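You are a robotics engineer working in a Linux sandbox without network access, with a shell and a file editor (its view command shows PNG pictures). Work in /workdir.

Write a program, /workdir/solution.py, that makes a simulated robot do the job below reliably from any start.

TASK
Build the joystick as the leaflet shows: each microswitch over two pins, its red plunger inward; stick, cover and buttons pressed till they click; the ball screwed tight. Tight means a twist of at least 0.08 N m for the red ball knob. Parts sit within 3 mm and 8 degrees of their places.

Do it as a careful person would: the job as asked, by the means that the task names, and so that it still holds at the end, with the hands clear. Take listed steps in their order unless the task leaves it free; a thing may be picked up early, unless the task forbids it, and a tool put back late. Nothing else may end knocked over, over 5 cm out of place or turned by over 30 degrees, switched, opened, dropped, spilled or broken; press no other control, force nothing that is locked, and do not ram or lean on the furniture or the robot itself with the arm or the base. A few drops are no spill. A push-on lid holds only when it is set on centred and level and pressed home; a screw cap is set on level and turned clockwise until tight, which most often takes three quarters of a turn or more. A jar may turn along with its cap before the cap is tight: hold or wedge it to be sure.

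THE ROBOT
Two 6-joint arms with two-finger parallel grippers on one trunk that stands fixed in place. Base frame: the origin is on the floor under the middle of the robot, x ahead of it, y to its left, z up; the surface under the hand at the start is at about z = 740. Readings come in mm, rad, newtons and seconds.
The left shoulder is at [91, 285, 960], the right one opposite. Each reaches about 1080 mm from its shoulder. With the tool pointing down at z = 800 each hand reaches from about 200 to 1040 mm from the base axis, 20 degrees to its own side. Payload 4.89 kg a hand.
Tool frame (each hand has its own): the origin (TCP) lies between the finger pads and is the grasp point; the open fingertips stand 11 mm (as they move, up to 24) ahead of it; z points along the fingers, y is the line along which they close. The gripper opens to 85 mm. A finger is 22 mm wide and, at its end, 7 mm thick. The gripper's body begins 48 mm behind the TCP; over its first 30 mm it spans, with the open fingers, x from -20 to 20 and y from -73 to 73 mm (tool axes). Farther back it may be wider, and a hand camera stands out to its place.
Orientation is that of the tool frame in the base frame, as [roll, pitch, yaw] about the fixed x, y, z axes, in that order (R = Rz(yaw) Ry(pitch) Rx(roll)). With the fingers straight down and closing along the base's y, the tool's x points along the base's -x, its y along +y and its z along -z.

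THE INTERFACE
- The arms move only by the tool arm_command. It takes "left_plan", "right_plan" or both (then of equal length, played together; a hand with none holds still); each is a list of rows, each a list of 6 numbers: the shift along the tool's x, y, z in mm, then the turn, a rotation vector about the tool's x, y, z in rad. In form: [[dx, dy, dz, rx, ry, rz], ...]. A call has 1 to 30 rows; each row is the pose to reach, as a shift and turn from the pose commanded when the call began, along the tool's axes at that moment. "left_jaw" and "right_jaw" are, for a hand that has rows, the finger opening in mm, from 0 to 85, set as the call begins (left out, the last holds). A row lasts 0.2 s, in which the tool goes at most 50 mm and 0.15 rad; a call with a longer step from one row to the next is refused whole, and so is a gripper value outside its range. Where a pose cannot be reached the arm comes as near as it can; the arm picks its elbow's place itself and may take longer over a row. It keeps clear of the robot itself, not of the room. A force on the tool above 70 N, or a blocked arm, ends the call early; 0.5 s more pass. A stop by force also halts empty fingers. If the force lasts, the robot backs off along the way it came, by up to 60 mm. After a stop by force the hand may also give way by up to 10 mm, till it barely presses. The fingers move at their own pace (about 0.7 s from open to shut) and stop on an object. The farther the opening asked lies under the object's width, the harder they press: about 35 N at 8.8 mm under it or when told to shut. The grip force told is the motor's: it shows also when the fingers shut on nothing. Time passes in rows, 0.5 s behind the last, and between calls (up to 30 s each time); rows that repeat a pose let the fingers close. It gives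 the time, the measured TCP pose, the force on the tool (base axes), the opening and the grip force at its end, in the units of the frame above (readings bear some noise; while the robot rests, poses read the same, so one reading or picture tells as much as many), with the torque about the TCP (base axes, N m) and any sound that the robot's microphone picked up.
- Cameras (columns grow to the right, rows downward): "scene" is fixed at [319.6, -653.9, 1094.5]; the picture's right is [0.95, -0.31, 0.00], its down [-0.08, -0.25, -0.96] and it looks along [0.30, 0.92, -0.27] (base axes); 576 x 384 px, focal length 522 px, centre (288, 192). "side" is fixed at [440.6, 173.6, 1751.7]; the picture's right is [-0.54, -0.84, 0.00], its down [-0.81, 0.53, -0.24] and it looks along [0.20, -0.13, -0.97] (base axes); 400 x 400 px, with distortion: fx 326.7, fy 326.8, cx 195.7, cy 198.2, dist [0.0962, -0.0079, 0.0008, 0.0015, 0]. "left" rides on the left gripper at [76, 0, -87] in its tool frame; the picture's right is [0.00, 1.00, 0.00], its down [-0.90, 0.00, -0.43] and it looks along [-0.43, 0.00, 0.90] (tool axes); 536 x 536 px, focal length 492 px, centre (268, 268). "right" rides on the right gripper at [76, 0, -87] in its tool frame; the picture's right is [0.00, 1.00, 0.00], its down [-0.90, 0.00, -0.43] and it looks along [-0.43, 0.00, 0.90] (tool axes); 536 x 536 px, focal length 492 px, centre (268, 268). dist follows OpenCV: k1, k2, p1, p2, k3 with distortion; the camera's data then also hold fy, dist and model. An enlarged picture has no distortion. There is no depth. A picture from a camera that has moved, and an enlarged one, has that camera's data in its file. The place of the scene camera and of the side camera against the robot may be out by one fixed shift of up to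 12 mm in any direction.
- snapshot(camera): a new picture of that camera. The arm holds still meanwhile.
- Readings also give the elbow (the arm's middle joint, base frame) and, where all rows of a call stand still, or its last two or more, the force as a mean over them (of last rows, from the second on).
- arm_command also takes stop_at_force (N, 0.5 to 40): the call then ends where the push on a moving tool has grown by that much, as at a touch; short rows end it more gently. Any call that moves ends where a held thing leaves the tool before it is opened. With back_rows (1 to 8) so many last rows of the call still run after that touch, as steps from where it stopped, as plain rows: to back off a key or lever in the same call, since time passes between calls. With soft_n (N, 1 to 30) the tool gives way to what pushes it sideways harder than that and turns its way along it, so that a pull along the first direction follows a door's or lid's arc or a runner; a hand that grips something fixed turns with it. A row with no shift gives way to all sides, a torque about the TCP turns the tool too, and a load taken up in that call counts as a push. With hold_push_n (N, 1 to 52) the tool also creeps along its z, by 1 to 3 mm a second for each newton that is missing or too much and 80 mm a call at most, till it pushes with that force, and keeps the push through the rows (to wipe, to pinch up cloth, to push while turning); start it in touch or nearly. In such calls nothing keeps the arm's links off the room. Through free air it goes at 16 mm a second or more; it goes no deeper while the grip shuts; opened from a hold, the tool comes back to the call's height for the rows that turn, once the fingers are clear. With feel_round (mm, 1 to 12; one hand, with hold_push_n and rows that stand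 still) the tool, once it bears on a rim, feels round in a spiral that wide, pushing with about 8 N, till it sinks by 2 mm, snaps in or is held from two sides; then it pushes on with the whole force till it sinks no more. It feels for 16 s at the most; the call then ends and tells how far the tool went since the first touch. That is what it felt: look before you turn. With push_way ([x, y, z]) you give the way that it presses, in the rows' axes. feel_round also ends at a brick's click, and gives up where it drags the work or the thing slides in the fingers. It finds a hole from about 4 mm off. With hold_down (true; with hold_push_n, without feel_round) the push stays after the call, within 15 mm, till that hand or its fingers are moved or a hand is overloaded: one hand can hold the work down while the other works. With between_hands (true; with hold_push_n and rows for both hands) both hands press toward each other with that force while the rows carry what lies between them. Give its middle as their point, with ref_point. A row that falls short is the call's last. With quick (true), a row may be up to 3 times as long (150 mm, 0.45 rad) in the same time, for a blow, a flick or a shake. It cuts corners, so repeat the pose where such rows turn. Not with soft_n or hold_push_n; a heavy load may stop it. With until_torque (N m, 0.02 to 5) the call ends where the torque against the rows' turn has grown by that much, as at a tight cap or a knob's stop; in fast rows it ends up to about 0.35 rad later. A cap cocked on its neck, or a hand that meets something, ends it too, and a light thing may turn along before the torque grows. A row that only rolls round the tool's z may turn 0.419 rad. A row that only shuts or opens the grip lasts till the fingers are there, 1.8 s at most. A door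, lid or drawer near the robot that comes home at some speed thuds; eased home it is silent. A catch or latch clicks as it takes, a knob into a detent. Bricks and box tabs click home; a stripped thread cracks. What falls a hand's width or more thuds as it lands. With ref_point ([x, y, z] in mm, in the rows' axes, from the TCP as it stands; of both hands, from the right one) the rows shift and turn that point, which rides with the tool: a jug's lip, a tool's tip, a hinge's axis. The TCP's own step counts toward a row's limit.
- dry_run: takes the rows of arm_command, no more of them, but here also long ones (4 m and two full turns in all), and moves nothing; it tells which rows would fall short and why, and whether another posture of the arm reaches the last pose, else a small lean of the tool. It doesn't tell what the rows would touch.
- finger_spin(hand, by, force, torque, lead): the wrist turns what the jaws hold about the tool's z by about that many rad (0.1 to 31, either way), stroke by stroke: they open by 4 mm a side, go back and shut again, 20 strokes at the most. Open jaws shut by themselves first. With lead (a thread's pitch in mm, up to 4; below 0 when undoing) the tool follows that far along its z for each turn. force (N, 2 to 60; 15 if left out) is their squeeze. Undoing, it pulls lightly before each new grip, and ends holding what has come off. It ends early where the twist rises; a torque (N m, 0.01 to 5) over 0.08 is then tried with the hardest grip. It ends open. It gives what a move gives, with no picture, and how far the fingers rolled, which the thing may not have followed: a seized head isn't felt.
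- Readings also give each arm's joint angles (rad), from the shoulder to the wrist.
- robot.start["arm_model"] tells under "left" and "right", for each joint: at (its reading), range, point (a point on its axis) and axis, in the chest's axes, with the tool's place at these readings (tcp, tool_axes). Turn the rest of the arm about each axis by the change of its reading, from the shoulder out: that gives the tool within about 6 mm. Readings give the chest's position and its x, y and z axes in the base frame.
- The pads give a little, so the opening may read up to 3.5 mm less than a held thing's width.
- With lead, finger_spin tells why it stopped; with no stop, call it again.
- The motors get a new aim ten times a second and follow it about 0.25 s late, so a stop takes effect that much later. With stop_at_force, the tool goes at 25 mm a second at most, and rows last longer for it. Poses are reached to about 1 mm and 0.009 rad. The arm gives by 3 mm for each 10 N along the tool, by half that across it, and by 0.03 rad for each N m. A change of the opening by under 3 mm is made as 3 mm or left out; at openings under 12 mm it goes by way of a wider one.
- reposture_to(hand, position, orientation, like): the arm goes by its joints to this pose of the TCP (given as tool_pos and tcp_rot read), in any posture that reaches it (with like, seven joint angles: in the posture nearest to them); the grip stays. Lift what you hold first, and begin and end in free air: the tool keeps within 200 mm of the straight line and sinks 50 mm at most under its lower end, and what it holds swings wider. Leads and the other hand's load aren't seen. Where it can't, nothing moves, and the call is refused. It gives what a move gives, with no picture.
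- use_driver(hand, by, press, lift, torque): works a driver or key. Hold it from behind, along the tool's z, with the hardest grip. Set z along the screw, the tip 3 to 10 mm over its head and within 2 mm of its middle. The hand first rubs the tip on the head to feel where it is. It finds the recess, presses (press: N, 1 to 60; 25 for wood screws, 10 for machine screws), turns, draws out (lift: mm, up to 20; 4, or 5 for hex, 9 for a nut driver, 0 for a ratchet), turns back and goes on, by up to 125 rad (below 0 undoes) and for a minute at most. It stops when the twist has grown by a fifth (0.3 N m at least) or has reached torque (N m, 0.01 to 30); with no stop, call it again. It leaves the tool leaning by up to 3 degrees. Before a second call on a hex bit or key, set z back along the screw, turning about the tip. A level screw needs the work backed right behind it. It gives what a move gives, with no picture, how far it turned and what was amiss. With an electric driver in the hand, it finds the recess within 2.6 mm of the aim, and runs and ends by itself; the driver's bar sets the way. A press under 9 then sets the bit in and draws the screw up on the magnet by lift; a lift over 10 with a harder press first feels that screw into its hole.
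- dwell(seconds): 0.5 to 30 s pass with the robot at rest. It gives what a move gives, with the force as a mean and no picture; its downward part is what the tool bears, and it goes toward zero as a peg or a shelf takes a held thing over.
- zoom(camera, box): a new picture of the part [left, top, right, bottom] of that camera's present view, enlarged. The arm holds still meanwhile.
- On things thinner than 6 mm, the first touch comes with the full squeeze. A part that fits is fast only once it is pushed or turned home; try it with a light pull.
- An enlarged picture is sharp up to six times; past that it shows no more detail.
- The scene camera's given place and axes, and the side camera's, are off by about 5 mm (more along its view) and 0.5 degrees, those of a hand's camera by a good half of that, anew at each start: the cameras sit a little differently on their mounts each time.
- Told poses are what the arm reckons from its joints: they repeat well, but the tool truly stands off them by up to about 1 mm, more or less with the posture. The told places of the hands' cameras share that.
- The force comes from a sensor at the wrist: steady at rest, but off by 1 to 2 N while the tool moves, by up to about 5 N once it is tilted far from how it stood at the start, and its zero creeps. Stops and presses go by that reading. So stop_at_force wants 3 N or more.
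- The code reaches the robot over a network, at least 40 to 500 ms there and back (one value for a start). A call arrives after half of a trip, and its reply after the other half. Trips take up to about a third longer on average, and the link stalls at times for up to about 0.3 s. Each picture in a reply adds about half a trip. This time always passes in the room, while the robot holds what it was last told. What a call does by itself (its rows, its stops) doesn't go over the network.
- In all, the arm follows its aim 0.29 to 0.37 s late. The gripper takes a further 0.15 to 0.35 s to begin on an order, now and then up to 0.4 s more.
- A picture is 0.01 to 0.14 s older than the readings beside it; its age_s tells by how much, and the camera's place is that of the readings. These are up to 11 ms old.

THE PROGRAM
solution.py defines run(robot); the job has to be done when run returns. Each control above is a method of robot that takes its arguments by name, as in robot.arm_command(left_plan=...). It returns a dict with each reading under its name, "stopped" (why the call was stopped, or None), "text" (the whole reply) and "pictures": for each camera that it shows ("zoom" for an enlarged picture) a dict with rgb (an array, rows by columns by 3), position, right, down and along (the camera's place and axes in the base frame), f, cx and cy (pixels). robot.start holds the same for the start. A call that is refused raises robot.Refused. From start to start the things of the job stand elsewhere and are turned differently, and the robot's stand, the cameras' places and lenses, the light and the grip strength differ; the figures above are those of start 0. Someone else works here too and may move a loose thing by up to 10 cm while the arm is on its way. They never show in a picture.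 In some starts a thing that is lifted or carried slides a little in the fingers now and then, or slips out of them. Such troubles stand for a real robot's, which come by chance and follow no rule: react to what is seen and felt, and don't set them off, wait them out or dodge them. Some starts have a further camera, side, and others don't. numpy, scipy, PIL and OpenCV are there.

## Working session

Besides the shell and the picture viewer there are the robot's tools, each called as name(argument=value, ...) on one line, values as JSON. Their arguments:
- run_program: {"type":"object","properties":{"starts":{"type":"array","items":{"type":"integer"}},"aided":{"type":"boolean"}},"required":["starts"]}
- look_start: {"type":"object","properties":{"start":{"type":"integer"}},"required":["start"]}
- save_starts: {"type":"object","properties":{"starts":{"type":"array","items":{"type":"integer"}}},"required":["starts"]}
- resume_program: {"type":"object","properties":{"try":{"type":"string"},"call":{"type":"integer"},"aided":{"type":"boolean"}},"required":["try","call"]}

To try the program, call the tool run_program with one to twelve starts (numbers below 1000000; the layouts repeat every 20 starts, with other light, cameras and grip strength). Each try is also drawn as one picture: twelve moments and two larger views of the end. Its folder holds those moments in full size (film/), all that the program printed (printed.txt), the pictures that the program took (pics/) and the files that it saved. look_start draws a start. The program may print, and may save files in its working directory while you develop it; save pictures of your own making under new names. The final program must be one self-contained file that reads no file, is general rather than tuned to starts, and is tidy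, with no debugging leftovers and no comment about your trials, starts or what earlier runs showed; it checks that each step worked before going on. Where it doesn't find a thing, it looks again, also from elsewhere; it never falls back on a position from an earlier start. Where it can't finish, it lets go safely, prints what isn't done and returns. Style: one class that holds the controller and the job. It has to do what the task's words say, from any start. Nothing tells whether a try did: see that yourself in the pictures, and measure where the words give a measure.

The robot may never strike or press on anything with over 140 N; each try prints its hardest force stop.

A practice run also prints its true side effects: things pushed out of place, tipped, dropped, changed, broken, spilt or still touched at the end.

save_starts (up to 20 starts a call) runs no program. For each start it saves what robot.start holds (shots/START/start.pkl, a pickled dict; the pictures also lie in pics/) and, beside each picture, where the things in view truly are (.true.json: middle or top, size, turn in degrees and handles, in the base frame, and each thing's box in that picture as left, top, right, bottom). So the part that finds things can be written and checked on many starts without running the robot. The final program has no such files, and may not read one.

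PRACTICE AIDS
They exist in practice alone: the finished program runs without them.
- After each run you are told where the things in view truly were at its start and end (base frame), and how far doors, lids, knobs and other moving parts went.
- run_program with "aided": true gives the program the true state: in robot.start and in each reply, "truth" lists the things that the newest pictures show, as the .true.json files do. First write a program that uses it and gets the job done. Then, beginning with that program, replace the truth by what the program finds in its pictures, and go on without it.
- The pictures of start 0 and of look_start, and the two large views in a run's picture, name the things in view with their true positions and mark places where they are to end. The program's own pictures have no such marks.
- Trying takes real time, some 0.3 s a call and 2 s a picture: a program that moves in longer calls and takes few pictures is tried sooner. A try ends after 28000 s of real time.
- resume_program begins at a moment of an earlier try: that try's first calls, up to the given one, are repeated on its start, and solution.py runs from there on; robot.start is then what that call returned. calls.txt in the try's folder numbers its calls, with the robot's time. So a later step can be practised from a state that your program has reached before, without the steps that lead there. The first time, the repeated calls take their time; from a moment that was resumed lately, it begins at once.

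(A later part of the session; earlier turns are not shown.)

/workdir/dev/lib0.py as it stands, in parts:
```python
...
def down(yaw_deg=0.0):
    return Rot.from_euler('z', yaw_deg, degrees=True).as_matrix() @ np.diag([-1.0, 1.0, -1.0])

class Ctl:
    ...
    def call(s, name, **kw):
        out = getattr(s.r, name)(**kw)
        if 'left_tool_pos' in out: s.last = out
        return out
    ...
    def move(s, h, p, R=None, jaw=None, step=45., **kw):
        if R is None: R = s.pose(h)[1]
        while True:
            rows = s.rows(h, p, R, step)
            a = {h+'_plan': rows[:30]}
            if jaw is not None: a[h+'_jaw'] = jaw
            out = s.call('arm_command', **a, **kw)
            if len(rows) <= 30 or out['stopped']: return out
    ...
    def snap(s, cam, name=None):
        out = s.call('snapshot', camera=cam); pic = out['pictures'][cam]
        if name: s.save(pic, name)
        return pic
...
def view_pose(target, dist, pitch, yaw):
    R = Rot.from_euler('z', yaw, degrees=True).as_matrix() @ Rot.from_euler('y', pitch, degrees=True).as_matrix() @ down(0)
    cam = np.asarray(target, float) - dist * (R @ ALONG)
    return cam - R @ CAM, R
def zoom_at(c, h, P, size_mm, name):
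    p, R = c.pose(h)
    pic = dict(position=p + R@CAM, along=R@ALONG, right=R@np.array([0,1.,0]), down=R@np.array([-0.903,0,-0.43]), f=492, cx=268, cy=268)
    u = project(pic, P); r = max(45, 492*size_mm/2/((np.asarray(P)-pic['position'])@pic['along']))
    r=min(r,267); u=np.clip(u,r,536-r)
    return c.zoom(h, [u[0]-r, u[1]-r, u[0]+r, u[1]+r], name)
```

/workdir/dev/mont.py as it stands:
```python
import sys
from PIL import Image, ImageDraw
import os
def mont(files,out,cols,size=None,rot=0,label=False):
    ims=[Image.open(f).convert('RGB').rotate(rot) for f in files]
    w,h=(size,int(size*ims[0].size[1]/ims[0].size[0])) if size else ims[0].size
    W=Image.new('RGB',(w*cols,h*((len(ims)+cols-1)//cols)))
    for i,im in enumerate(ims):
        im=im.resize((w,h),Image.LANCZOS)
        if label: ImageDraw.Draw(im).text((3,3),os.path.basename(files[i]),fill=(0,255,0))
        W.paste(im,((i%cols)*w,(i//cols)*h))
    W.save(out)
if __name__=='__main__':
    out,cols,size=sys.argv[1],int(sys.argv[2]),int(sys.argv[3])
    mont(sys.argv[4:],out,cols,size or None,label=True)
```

View /workdir/pics/p1.png

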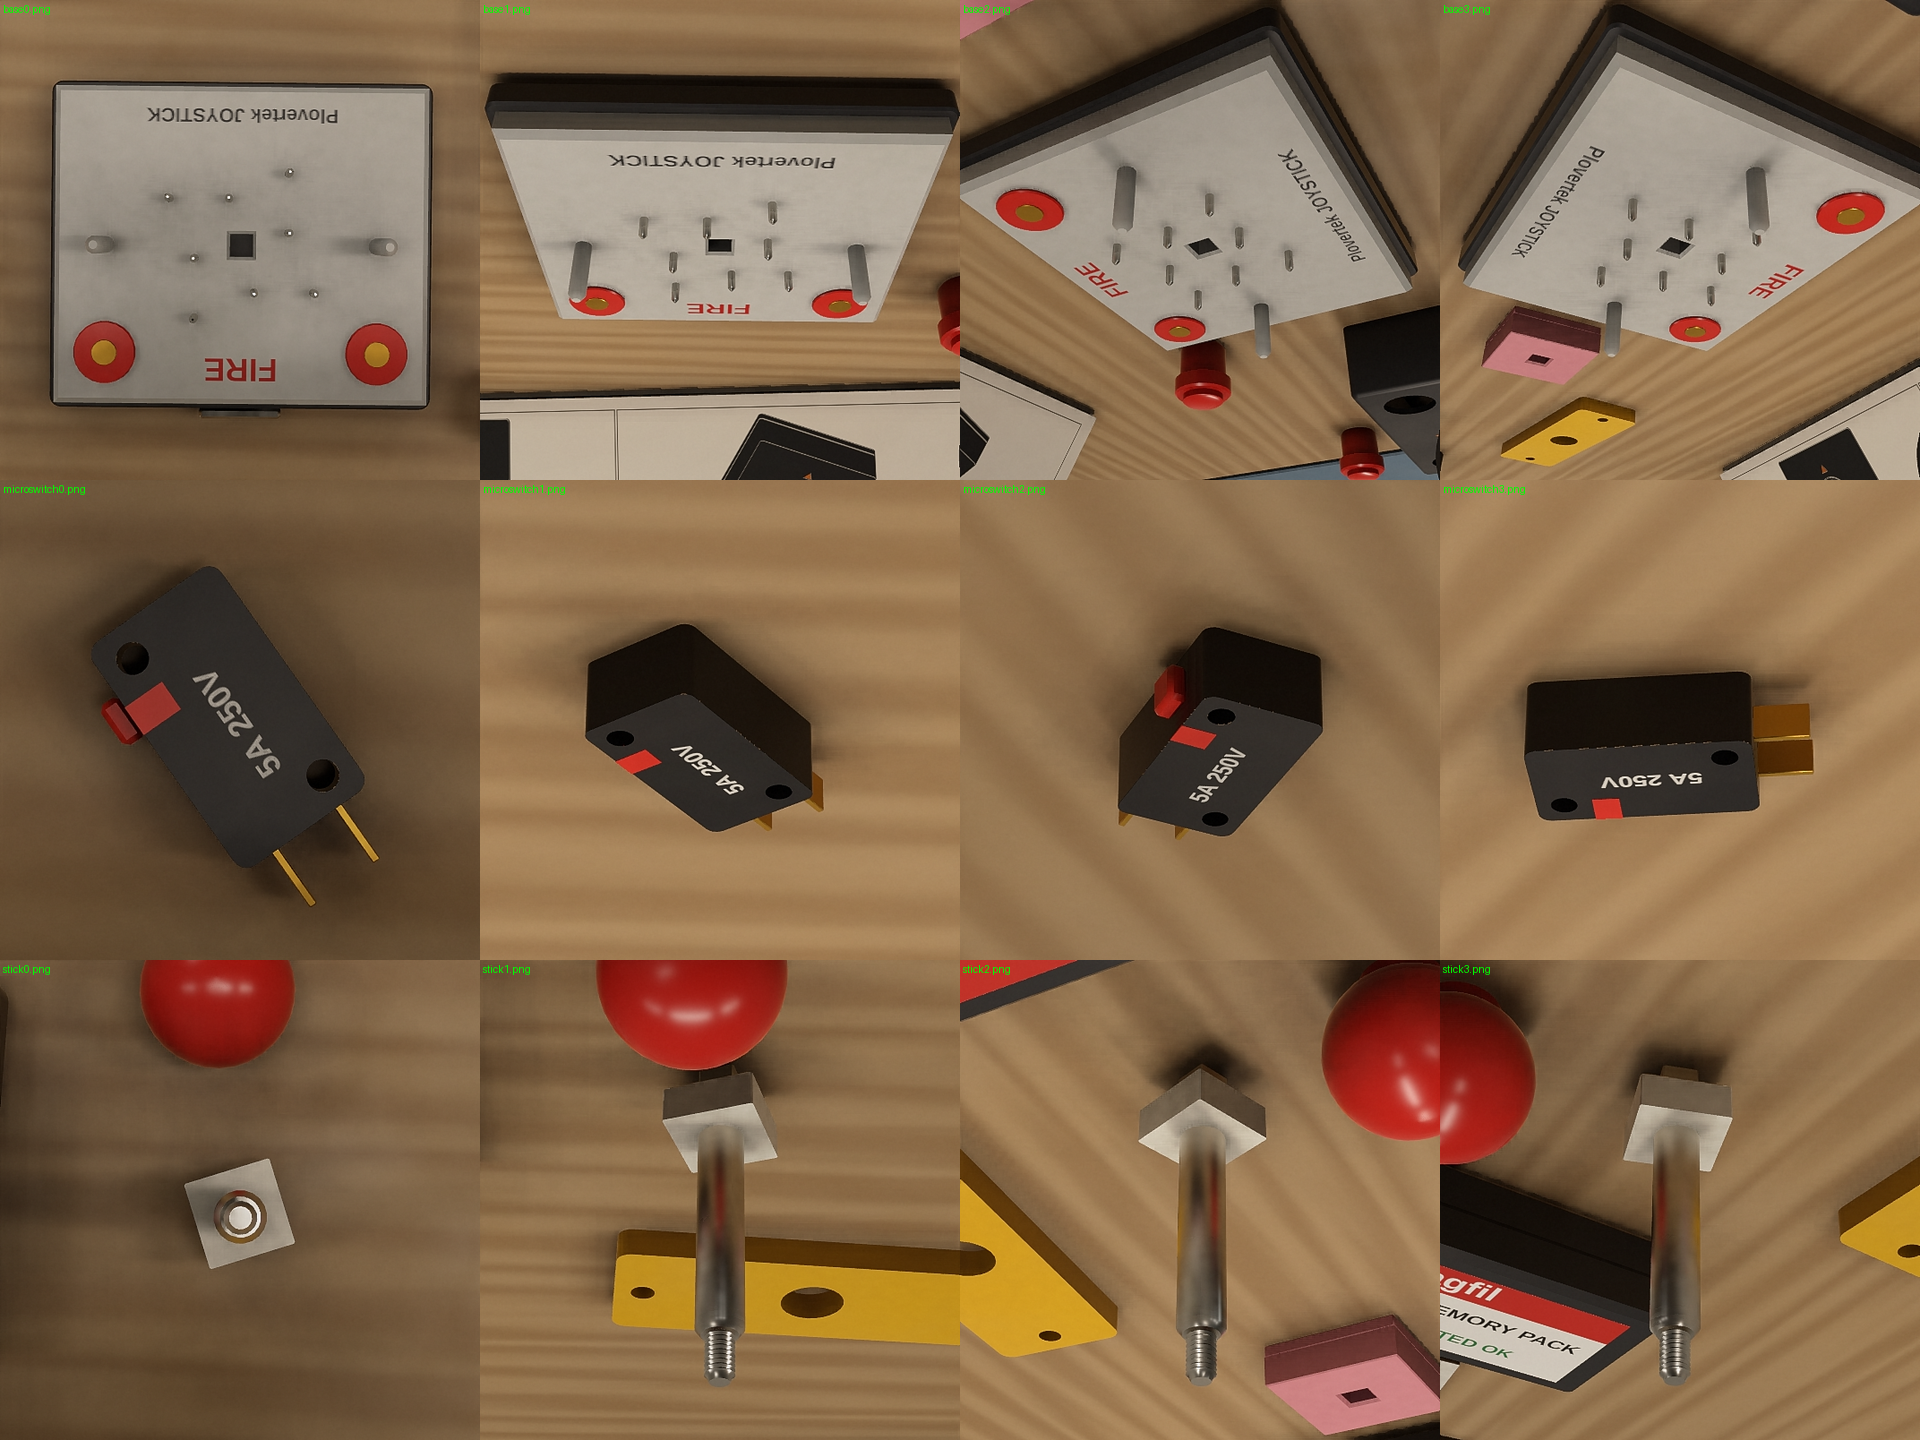

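View /workdir/pics/p2.png

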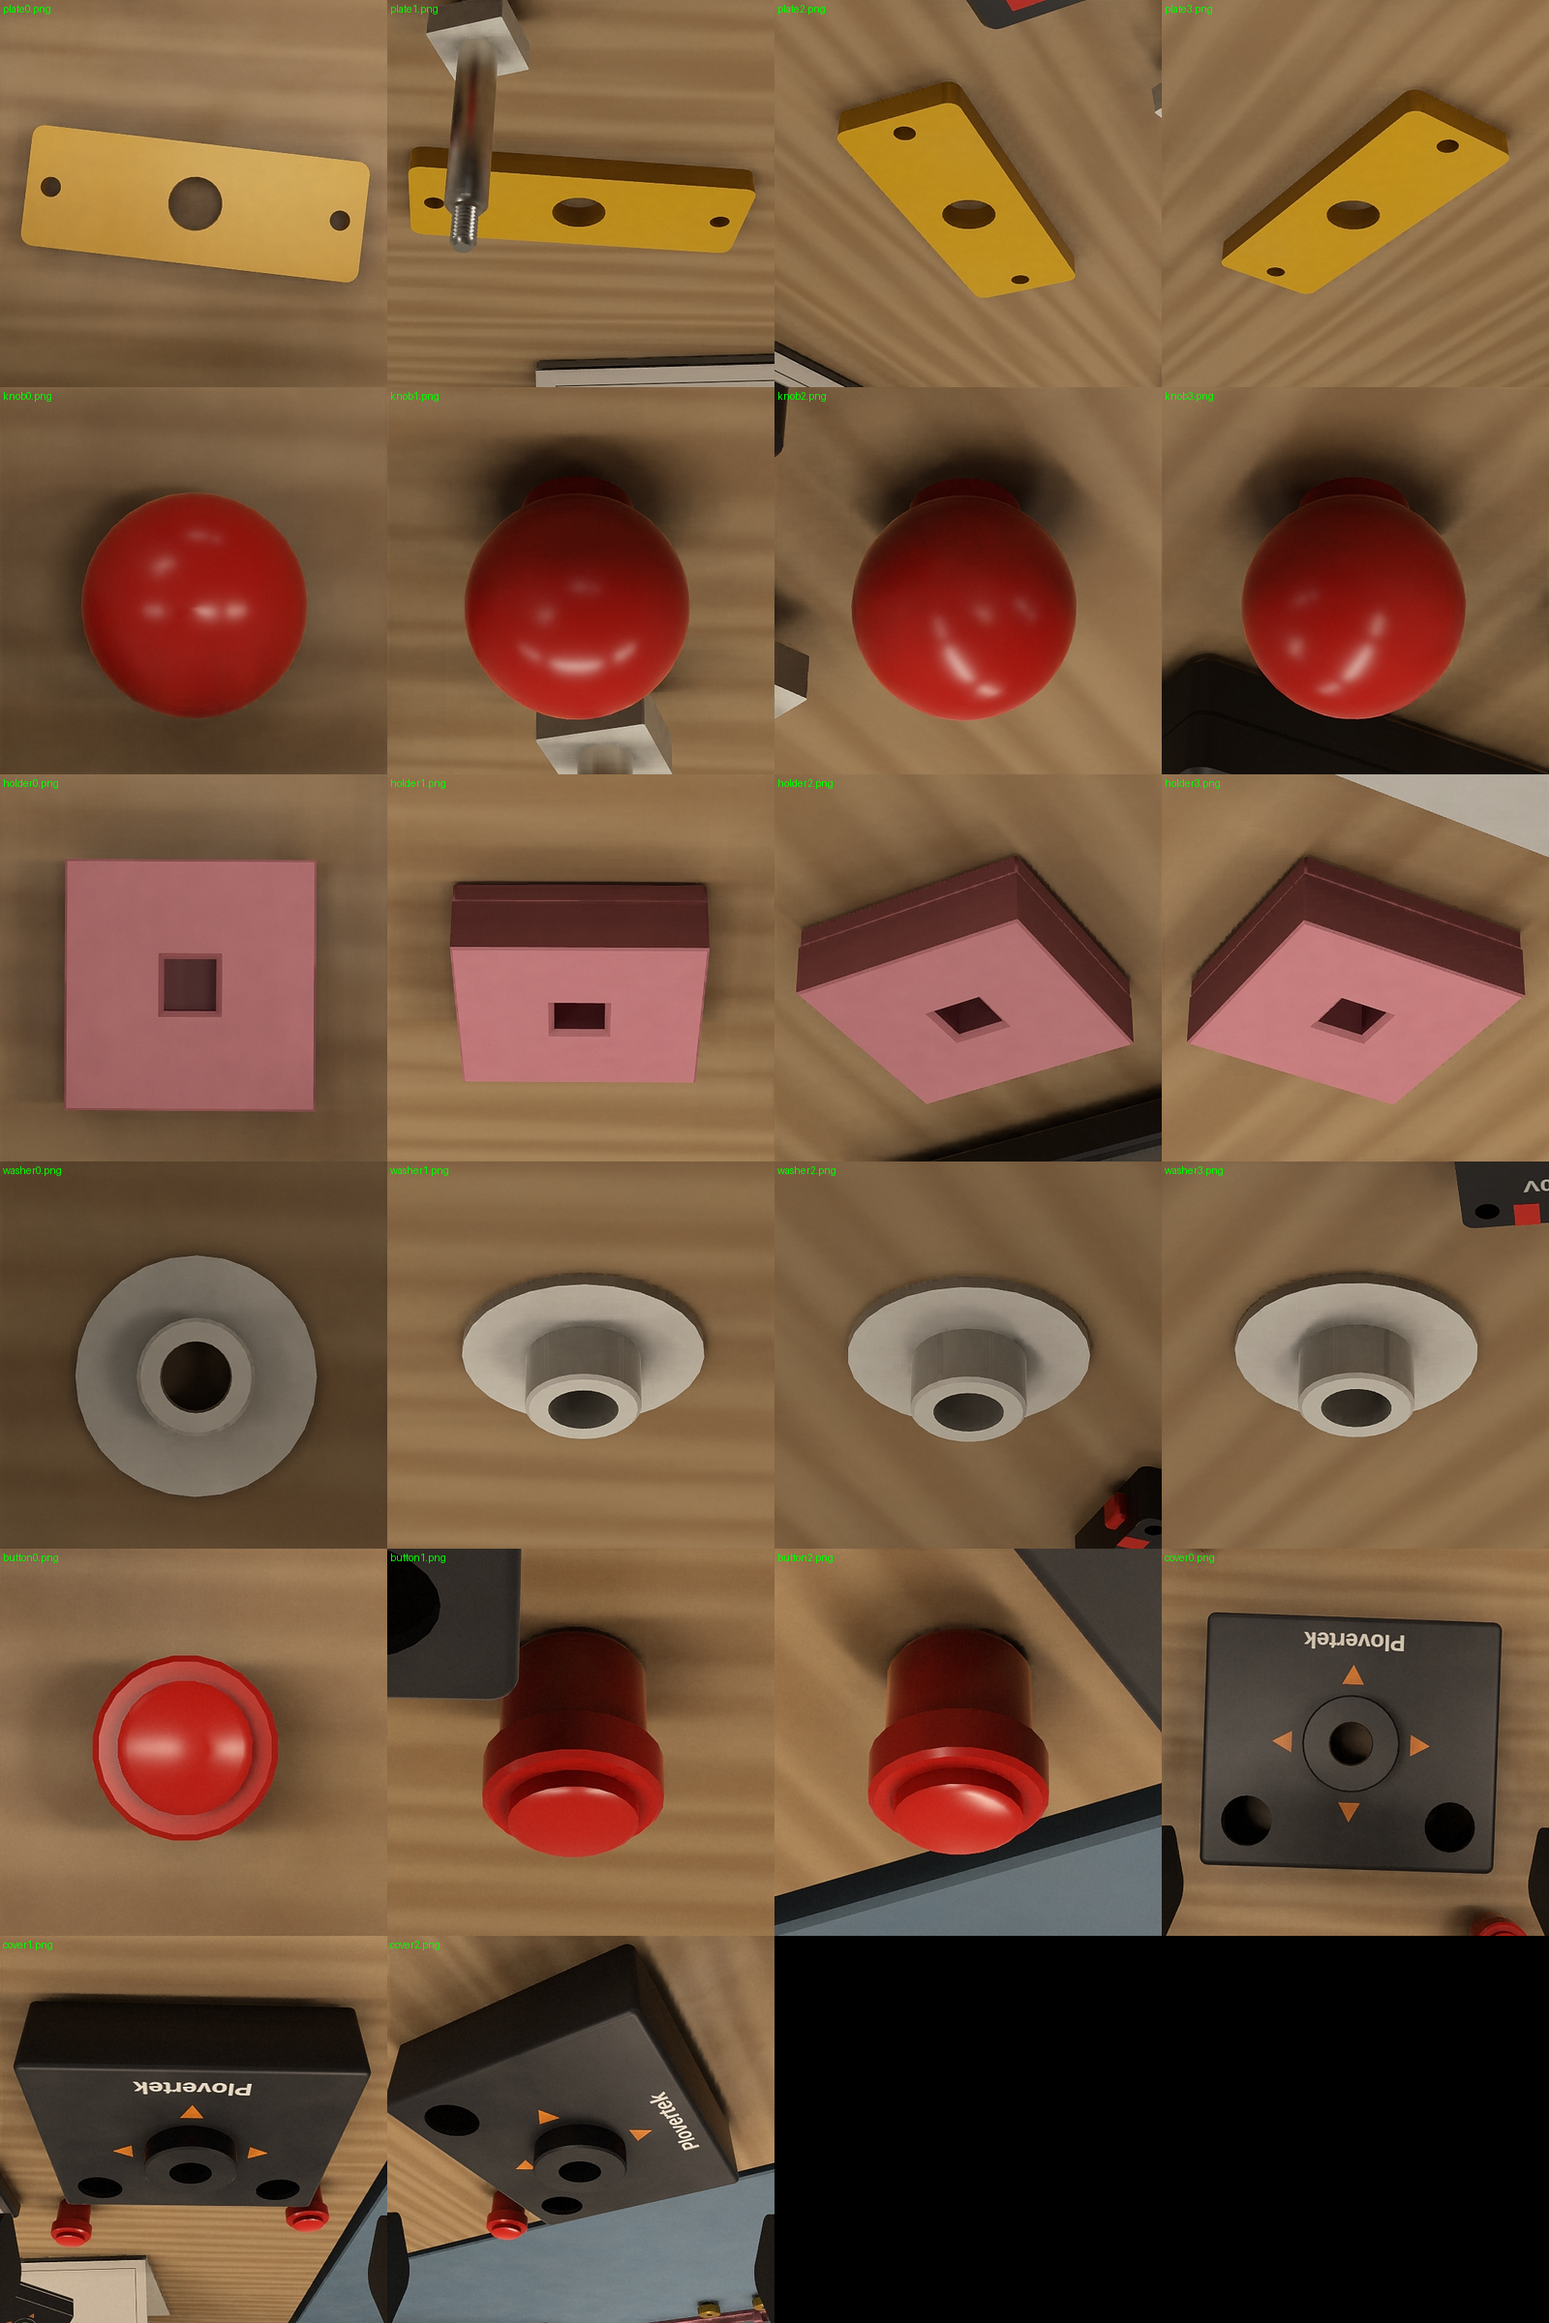

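```bash
cd /workdir; cat dev/lib0.py > solution.py; cat >> solution.py <<'E'

def brief(c,h,tag):
    L=c.last
    print(tag, L['time_s'], L['stopped'], L[h+'_tool_pos'], L[h+'_wrist_force'], 'gap', L[h+'_finger_gap'], L[h+'_finger_force'], [l for l in L['text'].split('\n') if not l.startswith(('left','right','chest','time'))])
def run(robot):
    c = Ctl(robot)
    T = robot.start['truth']
    g = lambda n: [t for t in T if t['name']==n][0]
    park={'left':[450,480,1050],'right':[450,-480,1050]}
    for n,h,tip,op,sq,yawoff in [('microswitch','right',742,40,8,0),('steel stick','right',785,30,0,0),('red ball knob','right',750,55,24,0),('yellow gate plate','right',742,60,30,0),('white dust washer','left',744,45,8,0),('red fire button','left',760,50,18,0),('joystick cover','left',779,65,34,0)]:
        t=g(n); P=np.array(t['centre']); yaw=(t['yaw']+yawoff+90)%180-90
        if n in('red ball knob','white dust washer','red fire button','joystick cover'): yaw=0
        if n=='red ball knob': yaw=-90+180
        if n=='microswitch':
            a=np.radians(t['yaw']); P=P+np.array([np.cos(a),np.sin(a),0])*9.8-np.array([-np.sin(a),np.cos(a),0])*0
        o='left' if h=='right' else 'right'
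        c.move(o,park[o],down(0))
        R=down(yaw); nm=n.split()[-1]
        c.move(h,[P[0],P[1],900],R,jaw=op)
        c.move(h,[P[0],P[1],tip+24+30],R)
        c.snap(h,nm+'_pre')
        c.move(h,[P[0],P[1],tip+24],R,step=10); brief(c,h,nm+' down')
        c.call('arm_command',**{h+'_plan':[[0]*6]*4,h+'_jaw':sq}); brief(c,h,nm+' grip')
        c.move(h,[P[0],P[1],tip+24+20],R,step=10); brief(c,h,nm+' lift')
        c.snap(h,nm+'_held')
        c.move(h,[P[0],P[1],900],R)
        s=1 if h=='right' else -1
        Q=np.array([620,-60*s,1000.])
        c.move(h,Q,down(0)); brief(c,h,nm+' show')
        Z=Q-[0,0,30]
        for k,(pitch,hy) in enumerate([(-64.5,0),(-64.5,-90*s),(-105,-90*s)]):
            c.move(h,Q,down(hy+(-60*s if k>0 else -60*s)+ (0)))
            p,R2=view_pose(Z,300 if k<2 else 260,pitch,-60*s)
            c.move(o,p,R2); brief(c,o,nm+' view')
            zoom_at(c,o,Z,{'plate':140,'cover':200,'stick':120}.get(nm,70),nm+f'_side{k}')
        c.move(o,park[o],down(0))
        c.move(h,[P[0],P[1],900],R)
        c.move(h,[P[0],P[1],tip+24+10],R)
        c.move(h,[P[0],P[1],tip+24],R,step=5);brief(c,h,nm+' back')
        c.call('arm_command',**{h+'_plan':[[0]*6]*4,h+'_jaw':op})
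        c.move(h,[P[0],P[1],900],R)
E
```

```text
(no output)
```

run_program(starts=[10], aided=true)

```text
start 10: the program did not end by itself; ended at 23935 s after 24147 calls; force stops 0; side effects: js switch is still touched; picture: runs/004_start10/film.png
truly, at the start (base frame, mm): joystick base middle [617.0, 14.0, 761.0], turned -90.0 degrees; microswitch middle [488.0, -137.0, 745.0], turned -145.0 degrees; microswitch middle [462.0, -210.0, 745.0], turned 118.0 degrees; microswitch middle [467.0, -40.0, 745.0], turned -165.0 degrees; microswitch middle [431.0, 117.0, 745.0], turned -143.0 degrees; yellow gate plate middle [676.0, -235.0, 744.0], turned 84.0 degrees; white dust washer middle [430.0, 56.0, 746.0], turned 180.0 degrees; steel stick middle [587.0, -261.0, 778.0], turned 18.0 degrees; joystick cover middle [548.0, 206.0, 764.0], turned -91.0 degrees; red fire button middle [649.0, 282.0, 755.0], turned 45.0 degrees; red fire button middle [676.0, 122.0, 755.0], turned 61.0 degrees; red ball knob middle [536.0, -266.0, 758.0], turned -88.0 degrees; pink stick holder middle [613.0, -114.0, 747.0], turned -90.0 degrees; black memory pack middle [575.0, -345.0, 753.0], turned -4.0 degrees; white mailer left inner wall middle [545.0, -441.0, 741.0], turned to 0.0 degrees (shut 90.0, open 0.0); joystick leaflet middle [888.0, -37.0, 873.0], turned -85.0 degrees
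truly, at the end (base frame, mm): joystick base middle [617.0, 14.0, 761.0], turned -90.0 degrees; microswitch middle [390.0, -313.0, 795.0], turned -51.0 degrees; microswitch middle [462.0, -210.0, 745.0], turned 118.0 degrees; microswitch middle [467.0, -40.0, 745.0], turned -165.0 degrees; microswitch middle [431.0, 117.0, 745.0], turned -143.0 degrees; yellow gate plate middle [676.0, -235.0, 744.0], turned 84.0 degrees; white dust washer middle [430.0, 56.0, 746.0], turned 180.0 degrees; steel stick middle [587.0, -261.0, 778.0], turned 18.0 degrees; joystick cover middle [548.0, 206.0, 764.0], turned -91.0 degrees; red fire button middle [649.0, 282.0, 755.0], turned 45.0 degrees; red fire button middle [676.0, 122.0, 755.0], turned 61.0 degrees; red ball knob middle [536.0, -266.0, 758.0], turned -88.0 degrees; black memory pack middle [575.0, -345.0, 753.0], turned -4.0 degrees; white mailer left front ear middle [463.0, -505.0, 741.0], turned to -0.0 degrees (shut 90.0, open 0.0); white mailer left inner wall middle [545.0, -441.0, 741.0], turned to 0.0 degrees (shut 90.0, open 0.0); white mailer left wall top middle [545.0, -470.0, 741.0], turned to 0.0 degrees (shut 90.0, open 0.0)
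truly, parts that move: white mailer left inner wall turns from 90 (shut) to 0 (open) degrees: 0 at the start, 0 to 0 on the way, 0 at the end; white mailer left wall top turns from 90 (shut) to 0 (open) degrees: 0 at the start, 0 to 0 on the way, 0 at the end; white mailer left outer wall turns from 90 (shut) to 0 (open) degrees: -0 at the start, -0 to -0 on the way, -0 at the end; white mailer left front ear turns from 90 (shut) to 0 (open) degrees: -0 at the start, -0 to -0 on the way, -0 at the end
microswitch down 6.6 None [480.6, -142.2, 766.5] [-0.2, 0.3, 0.0] gap 40.5 0.0 []
microswitch grip 8.8 None [480.5, -142.2, 766.4] [-0.3, 0.1, 0.3] gap 18.4 36.2 []
microswitch lift 9.9 None [479.5, -142.7, 786.0] [-0.3, 0.1, -0.2] gap 18.4 36.3 []
microswitch show 13.4 None [620.6, -60.7, 1000.4] [-0.5, -0.4, 0.0] gap 18.4 36.0 []
microswitch view 18.8 None [527.3, 104.3, 1002.3] [-1.7, -1.7, 2.8] gap 85.1 0.0 []
microswitch view 23.1 None [525.4, 103.8, 1001.0] [-1.3, -1.5, 1.9] gap 85.1 0.1 []
microswitch view 26.1 None [546.2, 68.6, 924.6] [-3.6, -0.7, 3.8] gap 85.1 0.1 []
```

```bash
cd /workdir; sed -n 1,40p runs/004_start10/calls.txt; ls runs/004_start10; d=runs/004_start10; python3 dev/mont.py pics/p1.png 3 536 $d/microswitch_*.png
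```

```text
1 1.8 s arm_command
2 3.6 s arm_command
3 5.0 s arm_command
4 5.1 s snapshot
5 6.6 s arm_command
6 8.8 s arm_command
7 9.9 s arm_command
8 10.1 s snapshot
9 11.6 s arm_command
10 13.4 s arm_command
11 15.8 s arm_command
12 18.8 s arm_command
13 18.9 s zoom
14 22.2 s arm_command
15 23.1 s arm_command
16 23.3 s zoom
17 24.3 s arm_command
18 26.1 s arm_command
19 26.3 s zoom
20 29.9 s arm_command
21 30.9 s arm_command
22 31.9 s arm_command
23 32.9 s arm_command
24 33.9 s arm_command
25 34.9 s arm_command
26 35.9 s arm_command
27 36.9 s arm_command
28 37.8 s arm_command
29 38.8 s arm_command
30 39.8 s arm_command
31 40.8 s arm_command
32 41.8 s arm_command
33 42.8 s arm_command
34 43.8 s arm_command
35 44.8 s arm_command
36 45.7 s arm_command
37 46.7 s arm_command
38 47.7 s arm_command
39 48.7 s arm_command
40 49.7 s arm_command
calls.txt
film
film.png
microswitch_held.json
microswitch_held.png
microswitch_pre.json
microswitch_pre.png
microswitch_side0.json
microswitch_side0.png
microswitch_side1.json
microswitch_side1.png
microswitch_side2.json
microswitch_side2.png
pics
printed.txt
solution.py
```

View /workdir/pics/p1.png

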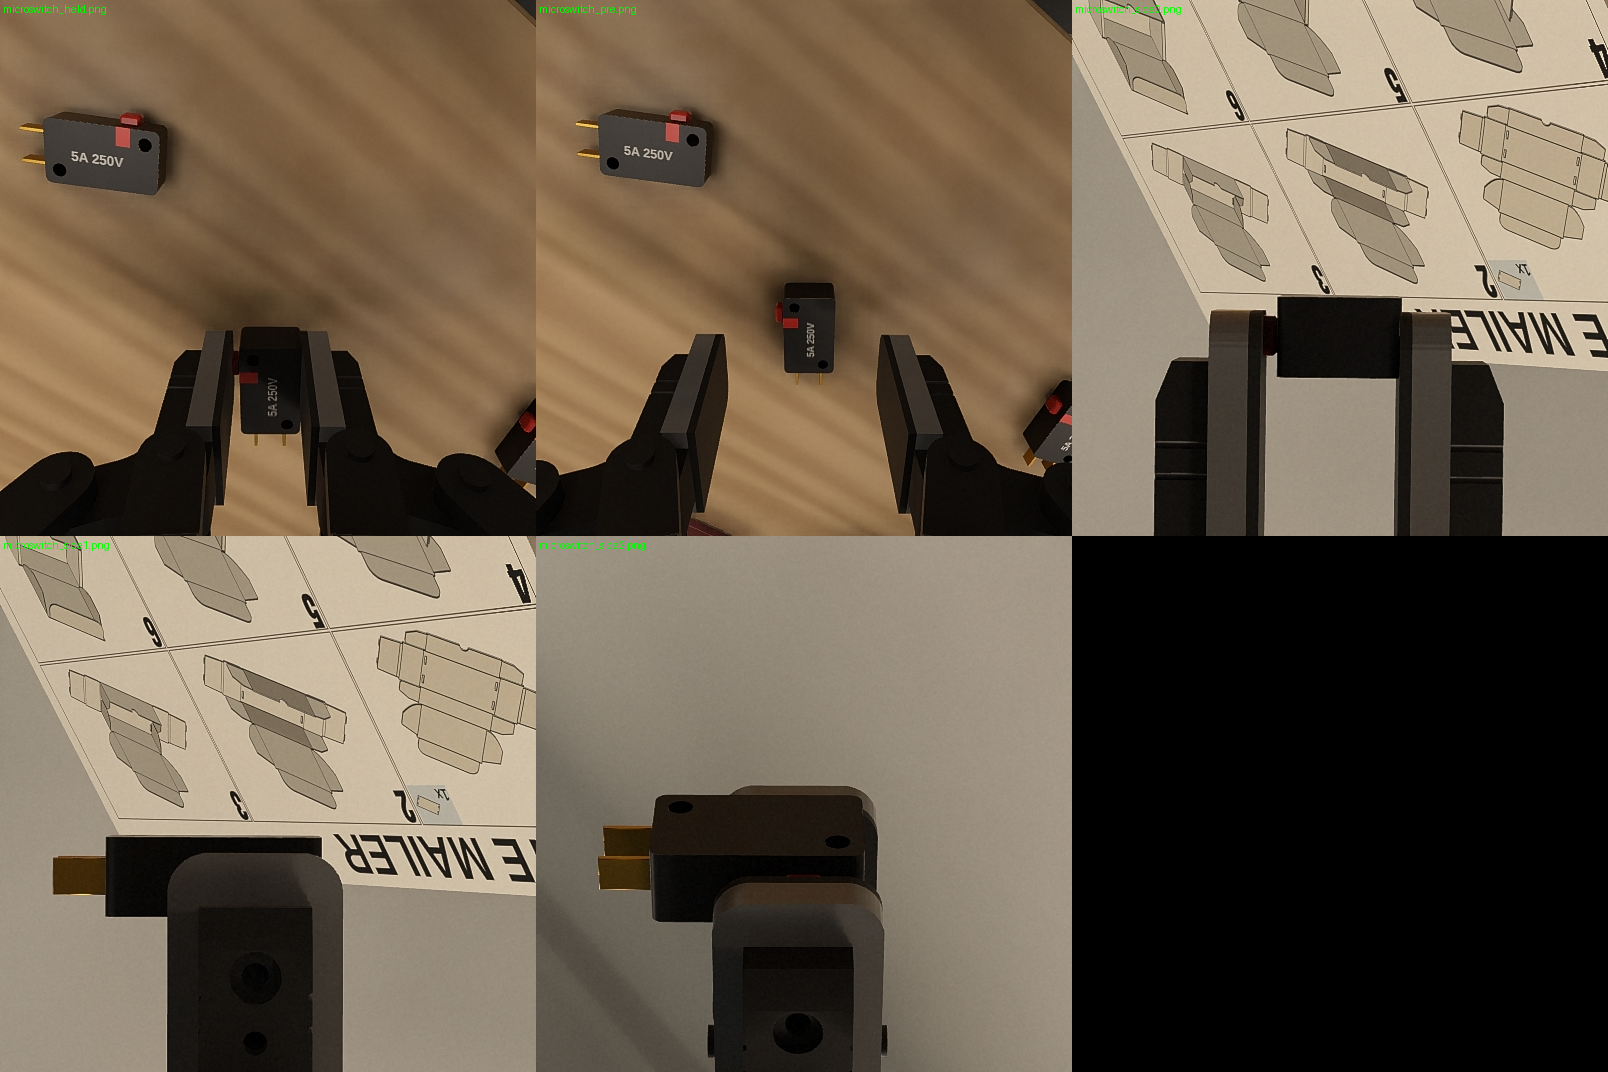

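View /workdir/runs/004_start10/film.png

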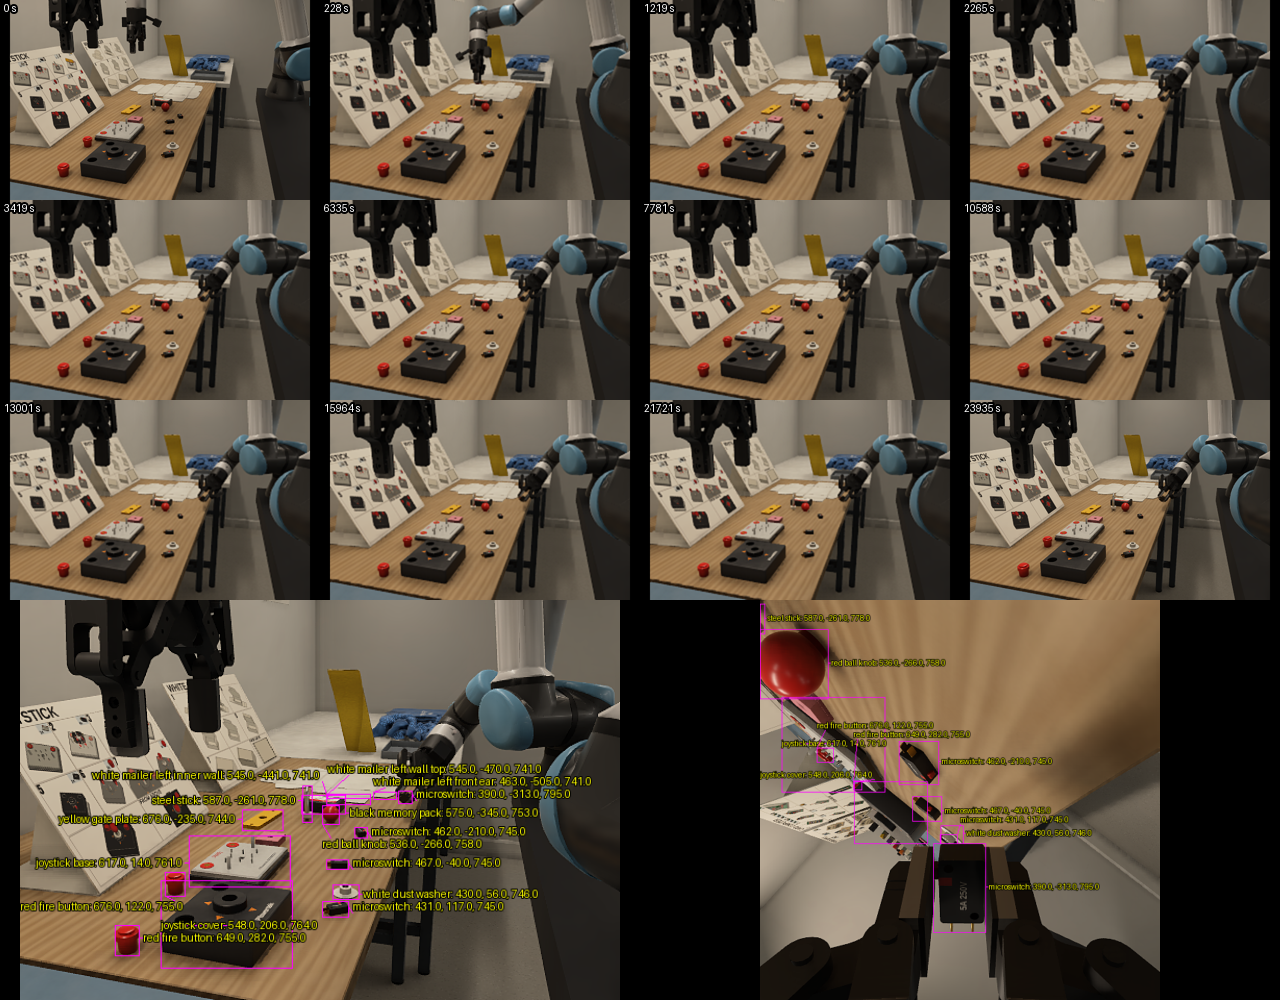

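```bash
cd /workdir; rm -rf runs/004_start10/film; python3 dev/mont.py pics/p1.png 6 300 shots/{1,2,3,4,5,6,7,8,9,11,12,13,14,15,16,17,18,19}/pics/000_right.png shots/{1,2,4,6,11,13,14,15,16,17,18,19}/pics/000_left.png
```

```text
(no output)
```

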